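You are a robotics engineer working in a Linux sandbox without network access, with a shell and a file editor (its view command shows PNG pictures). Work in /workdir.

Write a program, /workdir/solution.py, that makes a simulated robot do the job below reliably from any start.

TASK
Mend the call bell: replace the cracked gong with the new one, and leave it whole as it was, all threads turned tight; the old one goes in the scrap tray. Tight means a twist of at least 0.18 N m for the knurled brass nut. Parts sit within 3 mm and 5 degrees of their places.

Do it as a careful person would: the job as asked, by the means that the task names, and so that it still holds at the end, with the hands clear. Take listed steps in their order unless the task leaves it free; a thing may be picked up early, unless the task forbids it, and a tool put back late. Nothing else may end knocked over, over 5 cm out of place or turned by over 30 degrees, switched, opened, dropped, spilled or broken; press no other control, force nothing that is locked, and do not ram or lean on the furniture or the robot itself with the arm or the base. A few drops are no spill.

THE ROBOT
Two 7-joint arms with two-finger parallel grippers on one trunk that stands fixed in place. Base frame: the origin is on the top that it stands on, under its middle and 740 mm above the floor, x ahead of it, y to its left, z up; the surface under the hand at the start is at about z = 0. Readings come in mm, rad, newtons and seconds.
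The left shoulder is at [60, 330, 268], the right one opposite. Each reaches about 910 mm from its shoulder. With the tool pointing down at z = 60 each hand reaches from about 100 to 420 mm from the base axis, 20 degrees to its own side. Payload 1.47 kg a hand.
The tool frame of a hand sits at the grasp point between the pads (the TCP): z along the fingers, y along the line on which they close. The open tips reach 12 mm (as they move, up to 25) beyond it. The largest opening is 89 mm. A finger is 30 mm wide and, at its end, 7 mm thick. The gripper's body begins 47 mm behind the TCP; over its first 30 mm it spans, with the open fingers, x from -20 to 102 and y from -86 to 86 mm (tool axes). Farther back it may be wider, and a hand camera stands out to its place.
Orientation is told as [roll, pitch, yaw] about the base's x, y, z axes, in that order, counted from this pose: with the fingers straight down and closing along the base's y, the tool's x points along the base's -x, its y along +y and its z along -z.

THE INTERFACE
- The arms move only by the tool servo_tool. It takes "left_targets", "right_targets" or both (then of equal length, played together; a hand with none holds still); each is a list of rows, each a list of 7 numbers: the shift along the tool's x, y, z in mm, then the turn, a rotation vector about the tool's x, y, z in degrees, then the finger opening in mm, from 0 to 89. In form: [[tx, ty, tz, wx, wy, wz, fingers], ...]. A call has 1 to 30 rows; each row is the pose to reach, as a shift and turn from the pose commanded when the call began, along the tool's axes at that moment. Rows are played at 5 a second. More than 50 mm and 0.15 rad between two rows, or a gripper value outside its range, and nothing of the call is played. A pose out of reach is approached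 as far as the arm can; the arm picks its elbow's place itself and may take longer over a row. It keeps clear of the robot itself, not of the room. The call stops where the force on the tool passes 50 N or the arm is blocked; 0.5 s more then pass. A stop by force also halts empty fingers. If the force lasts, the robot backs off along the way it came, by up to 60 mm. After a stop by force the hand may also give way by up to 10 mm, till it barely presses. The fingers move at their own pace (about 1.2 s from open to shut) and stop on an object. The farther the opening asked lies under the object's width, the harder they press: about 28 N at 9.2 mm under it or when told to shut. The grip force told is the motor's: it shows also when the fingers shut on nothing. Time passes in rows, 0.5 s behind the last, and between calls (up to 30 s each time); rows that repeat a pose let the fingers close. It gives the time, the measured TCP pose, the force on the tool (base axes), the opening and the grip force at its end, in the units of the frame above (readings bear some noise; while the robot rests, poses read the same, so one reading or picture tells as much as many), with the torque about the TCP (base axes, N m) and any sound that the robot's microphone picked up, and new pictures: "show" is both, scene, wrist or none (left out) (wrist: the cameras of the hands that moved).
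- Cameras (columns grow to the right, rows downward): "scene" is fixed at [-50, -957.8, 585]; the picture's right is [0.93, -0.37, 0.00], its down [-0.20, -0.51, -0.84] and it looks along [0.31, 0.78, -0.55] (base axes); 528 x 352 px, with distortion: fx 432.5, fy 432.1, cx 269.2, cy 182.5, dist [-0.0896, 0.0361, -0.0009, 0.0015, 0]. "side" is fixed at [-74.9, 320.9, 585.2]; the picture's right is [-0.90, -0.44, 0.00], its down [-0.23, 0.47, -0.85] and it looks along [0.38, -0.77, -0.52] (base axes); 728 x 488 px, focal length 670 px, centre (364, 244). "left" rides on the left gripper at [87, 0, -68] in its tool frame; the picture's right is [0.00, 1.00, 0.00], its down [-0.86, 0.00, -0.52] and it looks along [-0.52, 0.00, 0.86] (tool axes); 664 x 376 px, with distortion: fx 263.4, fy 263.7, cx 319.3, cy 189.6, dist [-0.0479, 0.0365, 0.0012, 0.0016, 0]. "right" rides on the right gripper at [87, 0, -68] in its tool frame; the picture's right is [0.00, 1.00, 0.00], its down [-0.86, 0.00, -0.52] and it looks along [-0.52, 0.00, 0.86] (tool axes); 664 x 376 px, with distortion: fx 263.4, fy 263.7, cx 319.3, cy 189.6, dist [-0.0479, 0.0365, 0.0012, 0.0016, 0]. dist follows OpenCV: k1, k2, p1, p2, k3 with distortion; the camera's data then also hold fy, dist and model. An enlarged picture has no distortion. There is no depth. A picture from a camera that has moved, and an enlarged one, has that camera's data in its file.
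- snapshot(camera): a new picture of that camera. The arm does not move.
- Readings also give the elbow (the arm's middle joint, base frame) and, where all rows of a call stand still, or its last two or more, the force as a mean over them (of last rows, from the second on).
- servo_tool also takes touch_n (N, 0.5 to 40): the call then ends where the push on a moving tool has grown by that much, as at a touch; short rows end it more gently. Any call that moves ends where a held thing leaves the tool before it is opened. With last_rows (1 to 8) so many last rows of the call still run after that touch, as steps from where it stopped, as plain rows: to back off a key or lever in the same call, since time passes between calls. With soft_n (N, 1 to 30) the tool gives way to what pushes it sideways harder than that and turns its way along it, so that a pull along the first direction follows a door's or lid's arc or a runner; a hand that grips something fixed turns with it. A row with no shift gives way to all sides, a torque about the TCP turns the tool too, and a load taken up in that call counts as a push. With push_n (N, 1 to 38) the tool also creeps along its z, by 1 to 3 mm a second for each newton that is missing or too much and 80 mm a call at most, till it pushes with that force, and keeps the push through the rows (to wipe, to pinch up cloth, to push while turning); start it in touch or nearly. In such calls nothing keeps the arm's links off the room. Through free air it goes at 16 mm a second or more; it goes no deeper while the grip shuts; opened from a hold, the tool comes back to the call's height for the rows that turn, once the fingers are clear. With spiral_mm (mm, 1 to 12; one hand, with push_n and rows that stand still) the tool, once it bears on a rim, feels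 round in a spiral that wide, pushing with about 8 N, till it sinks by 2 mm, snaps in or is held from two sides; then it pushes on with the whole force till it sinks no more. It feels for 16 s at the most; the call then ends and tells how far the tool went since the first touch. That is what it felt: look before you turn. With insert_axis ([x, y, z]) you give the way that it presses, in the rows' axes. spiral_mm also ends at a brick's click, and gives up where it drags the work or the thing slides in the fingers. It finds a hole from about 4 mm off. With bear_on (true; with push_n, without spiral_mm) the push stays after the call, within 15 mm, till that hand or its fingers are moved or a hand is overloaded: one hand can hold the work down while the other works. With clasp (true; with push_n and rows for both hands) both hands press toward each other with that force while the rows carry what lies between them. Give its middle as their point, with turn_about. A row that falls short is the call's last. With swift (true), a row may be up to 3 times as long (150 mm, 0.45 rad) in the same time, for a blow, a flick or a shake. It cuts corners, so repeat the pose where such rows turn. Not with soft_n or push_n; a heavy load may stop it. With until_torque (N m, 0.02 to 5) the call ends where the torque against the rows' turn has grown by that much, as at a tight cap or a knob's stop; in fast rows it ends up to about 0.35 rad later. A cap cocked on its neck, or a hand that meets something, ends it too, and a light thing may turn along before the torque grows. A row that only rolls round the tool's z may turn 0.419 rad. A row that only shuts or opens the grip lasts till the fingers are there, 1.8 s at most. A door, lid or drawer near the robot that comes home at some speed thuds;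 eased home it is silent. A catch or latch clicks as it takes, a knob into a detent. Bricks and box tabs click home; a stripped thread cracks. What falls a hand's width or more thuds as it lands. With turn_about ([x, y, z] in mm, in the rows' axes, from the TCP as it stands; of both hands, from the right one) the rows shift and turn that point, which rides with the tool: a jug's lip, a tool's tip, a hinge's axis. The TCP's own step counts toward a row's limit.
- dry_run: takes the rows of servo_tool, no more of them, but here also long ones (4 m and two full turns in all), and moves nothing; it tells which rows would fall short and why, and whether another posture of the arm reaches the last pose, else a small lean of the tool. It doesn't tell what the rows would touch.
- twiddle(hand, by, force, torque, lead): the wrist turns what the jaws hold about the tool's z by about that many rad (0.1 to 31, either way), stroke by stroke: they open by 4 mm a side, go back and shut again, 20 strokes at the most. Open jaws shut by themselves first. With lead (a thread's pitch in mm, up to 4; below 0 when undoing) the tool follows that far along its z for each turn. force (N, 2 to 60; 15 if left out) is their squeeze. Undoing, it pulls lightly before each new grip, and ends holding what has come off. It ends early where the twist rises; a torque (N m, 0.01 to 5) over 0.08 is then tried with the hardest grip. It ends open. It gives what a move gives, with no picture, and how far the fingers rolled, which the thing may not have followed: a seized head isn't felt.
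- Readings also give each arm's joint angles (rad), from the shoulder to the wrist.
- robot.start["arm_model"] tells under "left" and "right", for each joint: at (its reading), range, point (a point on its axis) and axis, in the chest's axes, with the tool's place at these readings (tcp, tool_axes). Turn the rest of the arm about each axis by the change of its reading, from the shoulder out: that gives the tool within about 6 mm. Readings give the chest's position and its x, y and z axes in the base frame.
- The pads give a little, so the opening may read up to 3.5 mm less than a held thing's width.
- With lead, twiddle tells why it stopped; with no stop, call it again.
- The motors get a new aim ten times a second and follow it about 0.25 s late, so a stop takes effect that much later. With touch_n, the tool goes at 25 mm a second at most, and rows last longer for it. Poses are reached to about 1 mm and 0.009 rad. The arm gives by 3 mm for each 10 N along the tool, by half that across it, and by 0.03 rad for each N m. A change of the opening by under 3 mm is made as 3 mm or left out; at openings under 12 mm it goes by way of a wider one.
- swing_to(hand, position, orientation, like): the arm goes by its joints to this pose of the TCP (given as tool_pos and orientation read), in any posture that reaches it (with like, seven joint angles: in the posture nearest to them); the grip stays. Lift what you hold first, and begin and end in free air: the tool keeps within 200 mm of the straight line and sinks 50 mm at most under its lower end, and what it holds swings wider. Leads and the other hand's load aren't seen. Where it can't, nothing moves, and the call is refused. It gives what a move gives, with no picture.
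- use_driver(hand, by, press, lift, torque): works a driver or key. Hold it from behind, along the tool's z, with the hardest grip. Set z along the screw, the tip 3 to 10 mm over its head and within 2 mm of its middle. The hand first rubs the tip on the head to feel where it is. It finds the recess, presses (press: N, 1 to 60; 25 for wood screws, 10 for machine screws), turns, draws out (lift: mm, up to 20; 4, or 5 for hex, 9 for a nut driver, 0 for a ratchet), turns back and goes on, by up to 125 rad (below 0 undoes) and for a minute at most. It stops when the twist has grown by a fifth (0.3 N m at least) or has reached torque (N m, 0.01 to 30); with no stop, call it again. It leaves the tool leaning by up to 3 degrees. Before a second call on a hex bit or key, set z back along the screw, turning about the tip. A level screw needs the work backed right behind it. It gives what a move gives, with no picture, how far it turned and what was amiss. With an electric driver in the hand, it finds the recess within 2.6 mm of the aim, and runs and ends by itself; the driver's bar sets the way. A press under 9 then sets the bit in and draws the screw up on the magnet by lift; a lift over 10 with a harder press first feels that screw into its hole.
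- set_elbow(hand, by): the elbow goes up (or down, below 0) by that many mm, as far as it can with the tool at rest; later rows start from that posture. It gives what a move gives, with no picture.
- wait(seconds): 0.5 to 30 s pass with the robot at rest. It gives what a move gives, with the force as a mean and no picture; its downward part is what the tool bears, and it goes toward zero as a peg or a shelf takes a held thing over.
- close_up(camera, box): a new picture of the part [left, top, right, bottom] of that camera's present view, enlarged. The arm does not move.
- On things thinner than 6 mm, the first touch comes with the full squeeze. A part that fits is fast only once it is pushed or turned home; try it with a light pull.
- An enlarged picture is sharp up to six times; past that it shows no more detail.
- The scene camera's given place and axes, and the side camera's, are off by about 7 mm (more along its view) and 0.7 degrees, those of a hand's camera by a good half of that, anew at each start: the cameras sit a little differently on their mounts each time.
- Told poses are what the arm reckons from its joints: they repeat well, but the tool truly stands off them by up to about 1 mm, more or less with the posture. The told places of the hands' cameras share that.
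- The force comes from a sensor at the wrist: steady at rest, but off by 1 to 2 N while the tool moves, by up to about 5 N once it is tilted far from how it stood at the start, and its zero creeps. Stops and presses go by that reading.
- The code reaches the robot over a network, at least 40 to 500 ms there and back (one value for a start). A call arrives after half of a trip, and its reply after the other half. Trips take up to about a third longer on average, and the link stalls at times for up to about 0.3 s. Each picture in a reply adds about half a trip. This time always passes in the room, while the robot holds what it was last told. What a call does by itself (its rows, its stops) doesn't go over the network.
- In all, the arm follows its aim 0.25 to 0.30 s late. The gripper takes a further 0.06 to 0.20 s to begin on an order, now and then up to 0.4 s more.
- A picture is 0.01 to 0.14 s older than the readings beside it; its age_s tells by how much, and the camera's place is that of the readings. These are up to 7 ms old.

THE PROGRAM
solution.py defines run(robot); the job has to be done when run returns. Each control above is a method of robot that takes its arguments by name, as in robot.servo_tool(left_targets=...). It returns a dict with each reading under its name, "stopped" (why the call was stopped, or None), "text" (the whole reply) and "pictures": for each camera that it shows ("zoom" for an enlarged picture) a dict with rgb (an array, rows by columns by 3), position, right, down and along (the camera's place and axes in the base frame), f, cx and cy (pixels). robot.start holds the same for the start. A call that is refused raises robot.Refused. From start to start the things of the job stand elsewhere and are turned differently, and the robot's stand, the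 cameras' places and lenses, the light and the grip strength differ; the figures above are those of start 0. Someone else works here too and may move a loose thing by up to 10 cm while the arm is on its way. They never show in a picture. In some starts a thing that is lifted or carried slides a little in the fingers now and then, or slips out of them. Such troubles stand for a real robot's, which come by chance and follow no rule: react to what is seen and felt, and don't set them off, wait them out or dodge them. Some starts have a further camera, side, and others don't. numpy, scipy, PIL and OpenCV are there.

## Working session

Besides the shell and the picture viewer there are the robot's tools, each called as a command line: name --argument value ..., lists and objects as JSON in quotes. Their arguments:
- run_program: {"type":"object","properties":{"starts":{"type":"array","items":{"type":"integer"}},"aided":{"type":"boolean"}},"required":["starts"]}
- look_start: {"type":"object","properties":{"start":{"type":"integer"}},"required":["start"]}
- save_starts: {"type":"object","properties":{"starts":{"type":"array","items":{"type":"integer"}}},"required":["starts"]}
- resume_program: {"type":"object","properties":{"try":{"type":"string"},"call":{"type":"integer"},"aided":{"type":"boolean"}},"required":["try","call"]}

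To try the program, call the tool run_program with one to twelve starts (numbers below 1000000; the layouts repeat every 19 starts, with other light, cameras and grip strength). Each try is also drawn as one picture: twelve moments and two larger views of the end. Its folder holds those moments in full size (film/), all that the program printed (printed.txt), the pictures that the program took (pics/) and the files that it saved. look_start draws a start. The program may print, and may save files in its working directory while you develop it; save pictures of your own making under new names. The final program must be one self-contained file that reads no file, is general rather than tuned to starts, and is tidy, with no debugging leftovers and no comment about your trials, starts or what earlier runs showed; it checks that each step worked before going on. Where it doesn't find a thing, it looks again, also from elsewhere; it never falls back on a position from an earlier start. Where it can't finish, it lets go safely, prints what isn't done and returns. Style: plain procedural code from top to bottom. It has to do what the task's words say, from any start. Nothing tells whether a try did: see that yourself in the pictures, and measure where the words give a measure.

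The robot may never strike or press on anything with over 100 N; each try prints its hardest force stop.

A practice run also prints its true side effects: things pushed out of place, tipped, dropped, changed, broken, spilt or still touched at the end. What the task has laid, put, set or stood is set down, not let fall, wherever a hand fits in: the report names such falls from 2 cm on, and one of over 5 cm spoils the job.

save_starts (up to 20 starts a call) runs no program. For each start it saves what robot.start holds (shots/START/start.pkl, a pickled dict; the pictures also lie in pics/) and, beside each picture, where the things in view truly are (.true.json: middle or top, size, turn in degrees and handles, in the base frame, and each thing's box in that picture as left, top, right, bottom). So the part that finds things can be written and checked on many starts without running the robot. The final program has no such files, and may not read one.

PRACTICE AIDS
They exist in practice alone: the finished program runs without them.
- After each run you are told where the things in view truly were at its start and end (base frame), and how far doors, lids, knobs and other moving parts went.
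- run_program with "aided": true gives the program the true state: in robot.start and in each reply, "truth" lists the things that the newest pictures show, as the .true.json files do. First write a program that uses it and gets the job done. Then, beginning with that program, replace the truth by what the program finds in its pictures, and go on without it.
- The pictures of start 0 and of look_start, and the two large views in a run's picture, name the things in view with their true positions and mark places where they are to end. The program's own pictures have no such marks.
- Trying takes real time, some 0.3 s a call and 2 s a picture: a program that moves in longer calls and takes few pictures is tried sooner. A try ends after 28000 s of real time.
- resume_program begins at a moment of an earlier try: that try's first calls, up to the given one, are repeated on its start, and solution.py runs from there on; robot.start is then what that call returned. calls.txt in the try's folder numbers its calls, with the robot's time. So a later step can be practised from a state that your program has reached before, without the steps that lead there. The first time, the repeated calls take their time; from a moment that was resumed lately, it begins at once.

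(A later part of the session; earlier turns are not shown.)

run_program --starts '[230,228,229,231,232,233,234,235,237,244,246,249]'

```text
start 230: the program ran to its end; ended at 882 s after 365 calls; force stops 0; side effects: none; picture: runs/056_start230/film.png
truly, at the start (base frame, mm): gong middle [173.0, -156.0, 13.0], turned -145.0 degrees; red collar middle [320.0, -280.0, 51.0], turned -90.0 degrees; knurled brass nut middle [320.0, -280.0, 61.0], turned -90.0 degrees; cream plunger cap middle [320.0, -280.0, 77.0], turned -90.0 degrees; cracked gong middle [320.0, -280.0, 34.0], turned -90.0 degrees; scrap top [314.0, -439.0, 4.0], turned -91.0 degrees; call bell leaflet middle [549.0, -290.0, 133.0], turned -92.0 degrees; scrap tray middle [314.0, -439.0, 15.0], turned -91.0 degrees; black bell base middle [320.0, -280.0, 40.0], turned -90.0 degrees; brown cover frame middle [350.0, 95.0, 5.0], turned -3.0 degrees; red lens middle [360.0, 225.0, 6.0], turned -90.0 degrees; green fuse carrier middle [440.0, 250.0, 11.0], turned -91.0 degrees; brown fan knob middle [245.0, 225.0, 7.0], turned -92.0 degrees
truly, at the end (base frame, mm): gong middle [320.0, -280.0, 34.0], turned -142.0 degrees; red collar middle [320.0, -281.0, 51.0], turned -95.0 degrees; knurled brass nut middle [320.0, -281.0, 61.0], turned -112.0 degrees; cream plunger cap middle [320.0, -281.0, 77.0], turned -89.0 degrees; cracked gong middle [314.0, -440.0, 17.0], turned -135.0 degrees; scrap top [314.0, -439.0, 4.0], turned -91.0 degrees; black bell base middle [320.0, -281.0, 40.0], turned -89.0 degrees; brown fan knob middle [245.0, 225.0, 7.0], turned -92.0 degrees; call bell leaflet middle [549.0, -290.0, 133.0], turned -92.0 degrees; scrap tray middle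 [314.0, -439.0, 15.0], turned -91.0 degrees; brown cover frame middle [350.0, 95.0, 5.0], turned -3.0 degrees; red lens middle [360.0, 225.0, 6.0], turned -90.0 degrees; green fuse carrier middle [440.0, 250.0, 11.0], turned -91.0 degrees
The bell is mended and the cracked gong is in the scrap tray.

start 228: the program ran to its end; ended at 904 s after 337 calls; force stops 0; side effects: none; picture: runs/056_start228/film.png
truly, at the start (base frame, mm): gong middle [199.0, -174.0, 13.0], turned -5.0 degrees; red collar middle [270.0, -280.0, 51.0], turned -90.0 degrees; knurled brass nut middle [270.0, -280.0, 61.0], turned -90.0 degrees; cream plunger cap middle [270.0, -280.0, 77.0], turned -90.0 degrees; cracked gong middle [270.0, -280.0, 34.0], turned -90.0 degrees; scrap top [303.0, -461.0, 4.0], turned -60.0 degrees; call bell leaflet middle [512.0, -314.0, 133.0], turned -86.0 degrees; scrap tray middle [303.0, -461.0, 15.0], turned -60.0 degrees; brown cover frame middle [300.0, 95.0, 5.0], turned -3.0 degrees; black bell base middle [270.0, -280.0, 40.0], turned -90.0 degrees; red lens middle [310.0, 225.0, 6.0], turned -90.0 degrees; green fuse carrier middle [390.0, 250.0, 11.0], turned -91.0 degrees
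truly, at the end (base frame, mm): gong middle [266.0, -279.0, 34.0], turned -6.0 degrees; red collar middle [265.0, -279.0, 51.0], turned -82.0 degrees; knurled brass nut middle [265.0, -279.0, 61.0], turned -96.0 degrees; cream plunger cap middle [265.0, -279.0, 77.0], turned -64.0 degrees; cracked gong middle [304.0, -462.0, 17.0], turned -90.0 degrees; scrap top [303.0, -461.0, 4.0], turned -60.0 degrees; black bell base middle [265.0, -279.0, 40.0], turned -100.0 degrees; call bell leaflet middle [512.0, -314.0, 133.0], turned -86.0 degrees; brown fan knob middle [195.0, 225.0, 7.0], turned -92.0 degrees; brown cover frame middle [300.0, 95.0, 5.0], turned -3.0 degrees; red lens middle [310.0, 225.0, 6.0], turned -90.0 degrees; scrap tray middle [303.0, -461.0, 15.0], turned -60.0 degrees; green fuse carrier middle [390.0, 250.0, 11.0], turned -91.0 degrees
The bell is mended and the cracked gong is in the scrap tray.

start 229: the program crashed; ended at 68 s after 36 calls; force stops 0; side effects: none; picture: runs/056_start229/film.png
truly, at the start (base frame, mm): gong middle [264.0, -218.0, 13.0], turned -156.0 degrees; red collar middle [270.0, -430.0, 51.0], turned -90.0 degrees; knurled brass nut middle [270.0, -430.0, 61.0], turned -90.0 degrees; cream plunger cap middle [270.0, -430.0, 77.0], turned -90.0 degrees; cracked gong middle [270.0, -430.0, 34.0], turned -90.0 degrees; scrap top [298.0, -643.0, 4.0], turned -105.0 degrees; brown cover frame middle [300.0, -55.0, 5.0], turned -3.0 degrees; green fuse carrier middle [390.0, 100.0, 11.0], turned -91.0 degrees; red lens middle [310.0, 75.0, 6.0], turned -90.0 degrees; scrap tray middle [298.0, -643.0, 15.0], turned -105.0 degrees; brown fan knob middle [195.0, 75.0, 7.0], turned -92.0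 degrees
truly, at the end (base frame, mm): gong middle [264.0, -218.0, 13.0], turned -156.0 degrees; red collar middle [270.0, -430.0, 51.0], turned -90.0 degrees; knurled brass nut middle [270.0, -430.0, 61.0], turned -90.0 degrees; cream plunger cap middle [270.0, -430.0, 77.0], turned -90.0 degrees; cracked gong middle [270.0, -430.0, 34.0], turned -90.0 degrees; scrap top [298.0, -643.0, 4.0], turned -105.0 degrees; black bell base middle [270.0, -430.0, 40.0], turned -90.0 degrees; scrap tray middle [298.0, -643.0, 15.0], turned -105.0 degrees; call bell leaflet middle [560.0, -521.0, 133.0], turned -90.0 degrees; brown fan knob middle [195.0, 75.0, 7.0], turned -92.0 degrees; red lens middle [310.0, 75.0, 6.0], turned -90.0 degrees; green fuse carrier middle [390.0, 100.0, 11.0], turned -91.0 degrees; brown cover frame middle [300.0, -55.0, 5.0], turned -3.0 degrees
Traceback (most recent call last):
  File "solution.py", line 1435, in run
    if attempt(job, *step):
       ~~~~~~~^^^^^^^^^^^^
  File "solution.py", line 1399, in attempt
    step(job, *arguments)
    ~~~~^^^^^^^^^^^^^^^^^
  File "solution.py", line 856, in survey
    job["clutter"] = map_clutter(job, wide)
                     ~~~~~~~~~~~^^^^^^^^^^^
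  File "solution.py", line 612, in map_clutter
    bare |= np.linalg.norm(points - job["loose"]["new gong"][:3], axis=2) < 42
                                    ~~~~~~~~~~~~^^^^^^^^^^^^
KeyError: 'new gong'

start 231: the program ran to its end; ended at 875 s after 336 calls; force stops 0; side effects: none; picture: runs/056_start231/film.png
truly, at the start (base frame, mm): gong middle [293.0, -249.0, 13.0], turned -54.0 degrees; knurled brass nut middle [320.0, -380.0, 61.0], turned -90.0 degrees; cream plunger cap middle [320.0, -380.0, 77.0], turned -90.0 degrees; cracked gong middle [320.0, -380.0, 34.0], turned -90.0 degrees; scrap top [270.0, -589.0, 4.0], turned -112.0 degrees; call bell leaflet middle [590.0, -393.0, 133.0], turned -83.0 degrees; brown cover frame middle [350.0, -5.0, 5.0], turned -3.0 degrees; black bell base middle [320.0, -380.0, 40.0], turned -90.0 degrees; green fuse carrier middle [440.0, 150.0, 11.0], turned -91.0 degrees; red lens middle [360.0, 125.0, 6.0], turned -90.0 degrees; scrap tray middle [270.0, -589.0, 15.0], turned -112.0 degrees; brown fan knob middle [245.0, 125.0, 7.0], turned -92.0 degrees; switch board leaflet middle [619.0, 350.0, 133.0], turned -90.0 degrees
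truly, at the end (base frame, mm): gong middle [319.0, -382.0, 34.0], turned -60.0 degrees; red collar middle [319.0, -382.0, 51.0], turned -95.0 degrees; knurled brass nut middle [318.0, -382.0, 61.0], turned -27.0 degrees; cream plunger cap middle [318.0, -382.0, 77.0], turned -90.0 degrees; cracked gong middle [269.0, -591.0, 17.0], turned -126.0 degrees; scrap top [270.0, -590.0, 4.0], turned -112.0 degrees; black bell base middle [318.0, -382.0, 40.0], turned -90.0 degrees; brown fan knob middle [245.0, 125.0, 7.0], turned -92.0 degrees; red lens middle [360.0, 125.0, 6.0], turned -90.0 degrees; green fuse carrier middle [440.0, 150.0, 11.0], turned -91.0 degrees; call bell leaflet middle [590.0, -393.0, 133.0], turned -83.0 degrees; scrap tray middle [270.0, -590.0, 15.0], turned -112.0 degrees; brown cover frame middle [350.0, -5.0, 5.0], turned -3.0 degrees
Trouble: the cracked gong slipped out of the fingers.
The bell is mended and the cracked gong is in the scrap tray.

start 232: the program ran to its end; ended at 809 s after 326 calls; force stops 0; side effects: none; picture: runs/056_start232/film.png
truly, at the start (base frame, mm): gong middle [340.0, -224.0, 13.0], turned -38.0 degrees; red collar middle [270.0, -330.0, 51.0], turned -90.0 degrees; knurled brass nut middle [270.0, -330.0, 61.0], turned -90.0 degrees; cream plunger cap middle [270.0, -330.0, 77.0], turned -90.0 degrees; cracked gong middle [270.0, -330.0, 34.0], turned -90.0 degrees; scrap top [285.0, -509.0, 4.0], turned -121.0 degrees; call bell leaflet middle [514.0, -418.0, 133.0], turned -91.0 degrees; brown cover frame middle [300.0, 45.0, 5.0], turned -3.0 degrees; scrap tray middle [285.0, -509.0, 15.0], turned -121.0 degrees; black bell base middle [270.0, -330.0, 40.0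], turned -90.0 degrees; green fuse carrier middle [390.0, 200.0, 11.0], turned -91.0 degrees
truly, at the end (base frame, mm): gong middle [269.0, -332.0, 34.0], turned -27.0 degrees; red collar middle [270.0, -332.0, 51.0], turned -77.0 degrees; knurled brass nut middle [269.0, -332.0, 61.0], turned -101.0 degrees; cream plunger cap middle [269.0, -332.0, 77.0], turned -72.0 degrees; cracked gong middle [285.0, -510.0, 17.0], turned -68.0 degrees; scrap top [285.0, -509.0, 4.0], turned -121.0 degrees; black bell base middle [269.0, -332.0, 40.0], turned -77.0 degrees; brown fan knob middle [195.0, 175.0, 7.0], turned -92.0 degrees; red lens middle [310.0, 175.0, 6.0], turned -90.0 degrees; call bell leaflet middle [514.0, -418.0, 133.0], turned -91.0 degrees; green fuse carrier middle [390.0, 200.0, 11.0], turned -91.0 degrees; brown cover frame middle [300.0, 45.0, 5.0], turned -3.0 degrees; scrap tray middle [285.0, -509.0, 15.0], turned -121.0 degrees
The bell is mended and the cracked gong is in the scrap tray.

start 233: the program ran to its end; ended at 846 s after 313 calls; force stops 0; side effects: none; picture: runs/056_start233/film.png
truly, at the start (base frame, mm): gong middle [291.0, -246.0, 13.0], turned -110.0 degrees; red collar middle [270.0, -380.0, 51.0], turned -90.0 degrees; knurled brass nut middle [270.0, -380.0, 61.0], turned -90.0 degrees; cream plunger cap middle [270.0, -380.0, 77.0], turned -90.0 degrees; cracked gong middle [270.0, -380.0, 34.0], turned -90.0 degrees; scrap top [255.0, -590.0, 4.0], turned -80.0 degrees; brown cover frame middle [300.0, -5.0, 5.0], turned -3.0 degrees; green fuse carrier middle [390.0, 150.0, 11.0], turned -91.0 degrees; red lens middle [310.0, 125.0, 6.0], turned -90.0 degrees; scrap tray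 middle [255.0, -590.0, 15.0], turned -80.0 degrees; brown fan knob middle [195.0, 125.0, 7.0], turned -92.0 degrees; switch board leaflet middle [569.0, 350.0, 133.0], turned -90.0 degrees
truly, at the end (base frame, mm): gong middle [268.0, -381.0, 34.0], turned -82.0 degrees; red collar middle [268.0, -382.0, 51.0], turned -119.0 degrees; knurled brass nut middle [268.0, -382.0, 61.0], turned 12.0 degrees; cream plunger cap middle [268.0, -382.0, 77.0], turned -90.0 degrees; cracked gong middle [256.0, -589.0, 17.0], turned -113.0 degrees; scrap top [255.0, -590.0, 4.0], turned -80.0 degrees; black bell base middle [268.0, -382.0, 40.0], turned -97.0 degrees; brown fan knob middle [195.0, 125.0, 7.0], turned -92.0 degrees; red lens middle [310.0, 125.0, 6.0], turned -90.0 degrees; call bell leaflet middle [529.0, -464.0, 133.0], turned -89.0 degrees; green fuse carrier middle [390.0, 150.0, 11.0], turned -91.0 degrees; brown cover frame middle [300.0, -5.0, 5.0], turned -3.0 degrees; scrap tray middle [255.0, -590.0, 15.0], turned -80.0 degrees
The bell is mended and the cracked gong is in the scrap tray.

start 234: the program ran to its end; ended at 951 s after 339 calls; force stops 0; side effects: none; picture: runs/056_start234/film.png
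truly, at the start (base frame, mm): gong middle [248.0, -229.0, 13.0], turned 176.0 degrees; red collar middle [320.0, -330.0, 51.0], turned -90.0 degrees; knurled brass nut middle [320.0, -330.0, 61.0], turned -90.0 degrees; cream plunger cap middle [320.0, -330.0, 77.0], turned -90.0 degrees; cracked gong middle [320.0, -330.0, 34.0], turned -90.0 degrees; scrap top [263.0, -503.0, 4.0], turned -75.0 degrees; call bell leaflet middle [549.0, -452.0, 133.0], turned -90.0 degrees; brown cover frame middle [350.0, 45.0, 5.0], turned -3.0 degrees; black bell base middle [320.0, -330.0, 40.0], turned -90.0 degrees; scrap tray middle [263.0, -503.0, 15.0], turned -75.0 degrees; green fuse carrier middle [440.0, 200.0, 11.0], turned -91.0 degrees; red lens middle [360.0, 175.0, 6.0], turned -90.0 degrees
truly, at the end (base frame, mm): gong middle [318.0, -332.0, 34.0], turned 164.0 degrees; red collar middle [317.0, -332.0, 51.0], turned -82.0 degrees; knurled brass nut middle [317.0, -332.0, 61.0], turned -117.0 degrees; cream plunger cap middle [317.0, -332.0, 77.0], turned -104.0 degrees; cracked gong middle [265.0, -503.0, 17.0], turned -93.0 degrees; scrap top [263.0, -503.0, 4.0], turned -75.0 degrees; black bell base middle [317.0, -332.0, 40.0], turned -95.0 degrees; brown fan knob middle [245.0, 175.0, 7.0], turned -92.0 degrees; red lens middle [360.0, 175.0, 6.0], turned -90.0 degrees; scrap tray middle [263.0, -503.0, 15.0], turned -75.0 degrees; call bell leaflet middle [549.0, -452.0, 133.0], turned -90.0 degrees; brown cover frame middle [350.0, 45.0, 5.0], turned -3.0 degrees; green fuse carrier middle [440.0, 200.0, 11.0], turned -91.0 degrees
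The bell is mended and the cracked gong is in the scrap tray.

start 235: the program ran to its end; ended at 901 s after 344 calls; force stops 0; side effects: none; picture: runs/056_start235/film.png
truly, at the start (base frame, mm): gong middle [352.0, -177.0, 13.0], turned -51.0 degrees; red collar middle [320.0, -330.0, 51.0], turned -90.0 degrees; knurled brass nut middle [320.0, -330.0, 61.0], turned -90.0 degrees; cream plunger cap middle [320.0, -330.0, 77.0], turned -90.0 degrees; cracked gong middle [320.0, -330.0, 34.0], turned -90.0 degrees; scrap top [288.0, -542.0, 4.0], turned -112.0 degrees; scrap tray middle [288.0, -542.0, 15.0], turned -112.0 degrees; brown cover frame middle [350.0, 45.0, 5.0], turned -3.0 degrees; call bell leaflet middle [586.0, -357.0, 133.0], turned -94.0 degrees; black bell base middle [320.0, -330.0, 40.0], turned -90.0 degrees; green fuse carrier middle [440.0, 200.0, 11.0], turned -91.0 degrees; red lens middle [360.0, 175.0, 6.0], turned -90.0 degrees; brown fan knob middle [245.0, 175.0, 7.0], turned -92.0 degrees
truly, at the end (base frame, mm): gong middle [319.0, -329.0, 34.0], turned -8.0 degrees; red collar middle [319.0, -329.0, 51.0], turned -100.0 degrees; knurled brass nut middle [318.0, -330.0, 61.0], turned -117.0 degrees; cream plunger cap middle [318.0, -330.0, 77.0], turned -107.0 degrees; cracked gong middle [288.0, -543.0, 17.0], turned -50.0 degrees; scrap top [288.0, -542.0, 4.0], turned -112.0 degrees; brown fan knob middle [245.0, 175.0, 7.0], turned -92.0 degrees; black bell base middle [318.0, -330.0, 40.0], turned -86.0 degrees; red lens middle [360.0, 175.0, 6.0], turned -90.0 degrees; brown cover frame middle [350.0, 45.0, 5.0], turned -3.0 degrees; green fuse carrier middle [440.0, 200.0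, 11.0], turned -91.0 degrees; call bell leaflet middle [586.0, -357.0, 133.0], turned -94.0 degrees; scrap tray middle [288.0, -542.0, 15.0], turned -112.0 degrees
The bell is mended and the cracked gong is in the scrap tray.

start 237: the program ran to its end; ended at 847 s after 322 calls; force stops 0; side effects: none; picture: runs/056_start237/film.png
truly, at the start (base frame, mm): gong middle [191.0, -35.0, 13.0], turned 101.0 degrees; red collar middle [270.0, -230.0, 51.0], turned -90.0 degrees; knurled brass nut middle [270.0, -230.0, 61.0], turned -90.0 degrees; cream plunger cap middle [270.0, -230.0, 77.0], turned -90.0 degrees; cracked gong middle [270.0, -230.0, 34.0], turned -90.0 degrees; scrap top [277.0, -385.0, 4.0], turned -101.0 degrees; call bell leaflet middle [498.0, -293.0, 133.0], turned -88.0 degrees; scrap tray middle [277.0, -385.0, 15.0], turned -101.0 degrees; brown cover frame middle [300.0, 145.0, 5.0], turned -3.0 degrees; black bell base middle [270.0, -230.0, 40.0], turned -90.0 degrees
truly, at the end (base frame, mm): gong middle [269.0, -232.0, 34.0], turned 106.0 degrees; red collar middle [269.0, -232.0, 51.0], turned -73.0 degrees; knurled brass nut middle [270.0, -232.0, 61.0], turned -92.0 degrees; cream plunger cap middle [270.0, -232.0, 77.0], turned -75.0 degrees; cracked gong middle [277.0, -385.0, 17.0], turned -50.0 degrees; scrap top [277.0, -385.0, 4.0], turned -101.0 degrees; black bell base middle [270.0, -232.0, 40.0], turned -84.0 degrees; call bell leaflet middle [498.0, -293.0, 133.0], turned -88.0 degrees; brown cover frame middle [300.0, 145.0, 5.0], turned -3.0 degrees; brown fan knob middle [195.0, 275.0, 7.0], turned -92.0 degrees; red lens middle [310.0, 275.0, 6.0], turned -90.0 degrees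; scrap tray middle [277.0, -385.0, 15.0], turned -101.0 degrees; green fuse carrier middle [390.0, 300.0, 11.0], turned -91.0 degrees
The bell is mended and the cracked gong is in the scrap tray.

start 244: the program ran to its end; ended at 847 s after 337 calls; force stops 0; side effects: none; picture: runs/056_start244/film.png
truly, at the start (base frame, mm): gong middle [238.0, 0.0, 13.0], turned -145.0 degrees; red collar middle [270.0, -230.0, 51.0], turned -90.0 degrees; knurled brass nut middle [270.0, -230.0, 61.0], turned -90.0 degrees; cream plunger cap middle [270.0, -230.0, 77.0], turned -90.0 degrees; cracked gong middle [270.0, -230.0, 34.0], turned -90.0 degrees; scrap top [319.0, -404.0, 4.0], turned -97.0 degrees; call bell leaflet middle [538.0, -282.0, 133.0], turned -92.0 degrees; brown cover frame middle [300.0, 145.0, 5.0], turned -3.0 degrees; black bell base middle [270.0, -230.0, 40.0], turned -90.0 degrees; scrap tray middle [319.0, -404.0, 15.0], turned -97.0 degrees; green fuse carrier middle [390.0, 300.0, 11.0], turned -91.0 degrees; red lens middle [310.0, 275.0, 6.0], turned -90.0 degrees
truly, at the end (base frame, mm): gong middle [270.0, -232.0, 34.0], turned -144.0 degrees; red collar middle [270.0, -233.0, 51.0], turned -78.0 degrees; knurled brass nut middle [270.0, -233.0, 61.0], turned -93.0 degrees; cream plunger cap middle [270.0, -233.0, 77.0], turned -79.0 degrees; cracked gong middle [318.0, -404.0, 17.0], turned -39.0 degrees; scrap top [319.0, -404.0, 4.0], turned -97.0 degrees; black bell base middle [270.0, -233.0, 40.0], turned -87.0 degrees; red lens middle [310.0, 275.0, 6.0], turned -90.0 degrees; brown cover frame middle [300.0, 145.0, 5.0], turned -3.0 degrees; brown fan knob middle [195.0, 275.0, 7.0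], turned -92.0 degrees; green fuse carrier middle [390.0, 300.0, 11.0], turned -91.0 degrees; call bell leaflet middle [538.0, -282.0, 133.0], turned -92.0 degrees; scrap tray middle [319.0, -404.0, 15.0], turned -97.0 degrees
The bell is mended and the cracked gong is in the scrap tray.

start 246: the program ran to its end; ended at 843 s after 342 calls; force stops 0; side effects: none; picture: runs/056_start246/film.png
truly, at the start (base frame, mm): gong middle [216.0, -303.0, 13.0], turned -80.0 degrees; red collar middle [320.0, -280.0, 51.0], turned -90.0 degrees; knurled brass nut middle [320.0, -280.0, 61.0], turned -90.0 degrees; cream plunger cap middle [320.0, -280.0, 77.0], turned -90.0 degrees; cracked gong middle [320.0, -280.0, 34.0], turned -90.0 degrees; scrap top [324.0, -492.0, 4.0], turned -53.0 degrees; scrap tray middle [324.0, -492.0, 15.0], turned -53.0 degrees; call bell leaflet middle [566.0, -349.0, 133.0], turned -93.0 degrees; brown cover frame middle [350.0, 95.0, 5.0], turned -3.0 degrees; black bell base middle [320.0, -280.0, 40.0], turned -90.0 degrees; green fuse carrier middle [440.0, 250.0, 11.0], turned -91.0 degrees; red lens middle [360.0, 225.0, 6.0], turned -90.0 degrees
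truly, at the end (base frame, mm): gong middle [318.0, -283.0, 34.0], turned -54.0 degrees; red collar middle [319.0, -282.0, 51.0], turned -95.0 degrees; knurled brass nut middle [318.0, -282.0, 61.0], turned 36.0 degrees; cream plunger cap middle [318.0, -282.0, 77.0], turned -95.0 degrees; cracked gong middle [323.0, -492.0, 17.0], turned -103.0 degrees; scrap top [324.0, -492.0, 4.0], turned -53.0 degrees; black bell base middle [318.0, -282.0, 40.0], turned -88.0 degrees; brown fan knob middle [245.0, 225.0, 7.0], turned -92.0 degrees; red lens middle [360.0, 225.0, 6.0], turned -90.0 degrees; brown cover frame middle [350.0, 95.0, 5.0], turned -3.0 degrees; call bell leaflet middle [566.0, -349.0, 133.0], turned -93.0 degrees; scrap tray middle [324.0, -492.0, 15.0], turned -53.0 degrees; green fuse carrier middle [440.0, 250.0, 11.0], turned -91.0 degrees
The bell is mended and the cracked gong is in the scrap tray.

start 249: the program ran to its end; ended at 896 s after 364 calls; force stops 0; side effects: none; picture: runs/056_start249/film.png
truly, at the start (base frame, mm): gong middle [173.0, -156.0, 13.0], turned -145.0 degrees; red collar middle [320.0, -280.0, 51.0], turned -90.0 degrees; knurled brass nut middle [320.0, -280.0, 61.0], turned -90.0 degrees; cream plunger cap middle [320.0, -280.0, 77.0], turned -90.0 degrees; cracked gong middle [320.0, -280.0, 34.0], turned -90.0 degrees; scrap top [314.0, -439.0, 4.0], turned -91.0 degrees; scrap tray middle [314.0, -439.0, 15.0], turned -91.0 degrees; call bell leaflet middle [549.0, -290.0, 133.0], turned -92.0 degrees; brown cover frame middle [350.0, 95.0, 5.0], turned -3.0 degrees; black bell base middle [320.0, -280.0, 40.0], turned -90.0 degrees; red lens middle [360.0, 225.0, 6.0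], turned -90.0 degrees; green fuse carrier middle [440.0, 250.0, 11.0], turned -91.0 degrees; brown fan knob middle [245.0, 225.0, 7.0], turned -92.0 degrees
truly, at the end (base frame, mm): gong middle [318.0, -280.0, 34.0], turned -136.0 degrees; red collar middle [318.0, -281.0, 51.0], turned -87.0 degrees; knurled brass nut middle [317.0, -281.0, 61.0], turned -104.0 degrees; cream plunger cap middle [317.0, -281.0, 77.0], turned -91.0 degrees; cracked gong middle [313.0, -441.0, 17.0], turned -136.0 degrees; scrap top [314.0, -439.0, 4.0], turned -91.0 degrees; black bell base middle [317.0, -281.0, 40.0], turned -80.0 degrees; brown fan knob middle [245.0, 225.0, 7.0], turned -92.0 degrees; call bell leaflet middle [549.0, -290.0, 133.0], turned -92.0 degrees; brown cover frame middle [350.0, 95.0, 5.0], turned -3.0 degrees; scrap tray middle [314.0, -439.0, 15.0], turned -91.0 degrees; red lens middle [360.0, 225.0, 6.0], turned -90.0 degrees; green fuse carrier middle [440.0, 250.0, 11.0], turned -91.0 degrees
Trouble: the cracked gong slipped out of the fingers.
The bell is mended and the cracked gong is in the scrap tray.
```

```bash
cd /workdir && wc -l dev/m_*.py && grep -n "^def " dev/m_job.py
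```

```text
  881 dev/m_job.py
  312 dev/m_motion.py
  266 dev/m_vision.py
 1459 total
5:def hand_boxes(opening):
15:def hand_points(pose, opening):
23:def in_tray(job, places, margin):
31:def map_clutter(job, views):
42:def obstacles(job, loose, extra=()):
51:def bell_points(job):
56:def clearance(points, boxes, pose):
66:def setback(job, pose):
71:def best_pose(job, options, points, boxes, wish, least):
97:def azimuths_at(job, place, spacing=15):
104:def wide_view(job):
109:def close_view(job, point, radius):
122:def lookouts(job, place, height=280):
134:def find_bell(job):
152:def respot_bell(job, view):
161:def check_bell(job, share):
172:def hover_over_bell(job, azimuth, opening=None):
181:def find_tray(job):
191:def search_places(job, first):
197:def locate(job, name):
230:def see_loose(job, name, reach):
242:def see_on_post(job, name):
255:def survey(job):
291:def holding_pose(job, lane, back, height):
298:def lane_room(job, lane, loose):
304:def choose_lane(job, loose):
318:def step_aside(job):
322:def press_base(job, back, force):
343:def hold_base(job, back, force):
368:def release_base(job):
385:def grasp_pose(name, lie, azimuth, tilt=0.0, aside=0.0):
396:def tilt_to_right(name, lie, azimuth, tilt):
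402:def setting_tilt(righting):
409:def grasp_options(job, name):
425:def close_on(job, name, tolerance=2.5):
430:def note_held(job, name, lie):
443:def held_pose(job):
450:def lift(job):
459:def pick_up(job, name):
484:def placing_pose(job, place, floor, azimuth):
495:def let_go(job):
506:def set_down(job, pose, floor):
522:def park(job):
551:def reach_on_post(job, name, azimuth):
561:def grip_on_post(job, name, azimuth):
570:def pull_cap(job):
585:def turn_nut(job, step, limit):
599:def take_resting_nut(job):
613:def unscrew_nut(job):
633:def fetch(job, name):
660:def put_aside(job, name):
669:def clear_lane(job):
679:def scrap_gong(job):
696:def azimuth_over_bell(job):
702:def held_square(job):
716:def thread_on(job, name, height, slack):
750:def seated(job, name, tolerance):
761:def fit_loose(job, name):
766:def screw_nut(job):
782:def tighten_nut(job):
793:def fit_cap(job):
815:def free_hands(job):
832:def attempt(job, step, *arguments):
843:def withdraw(job):
849:def run(robot):
```

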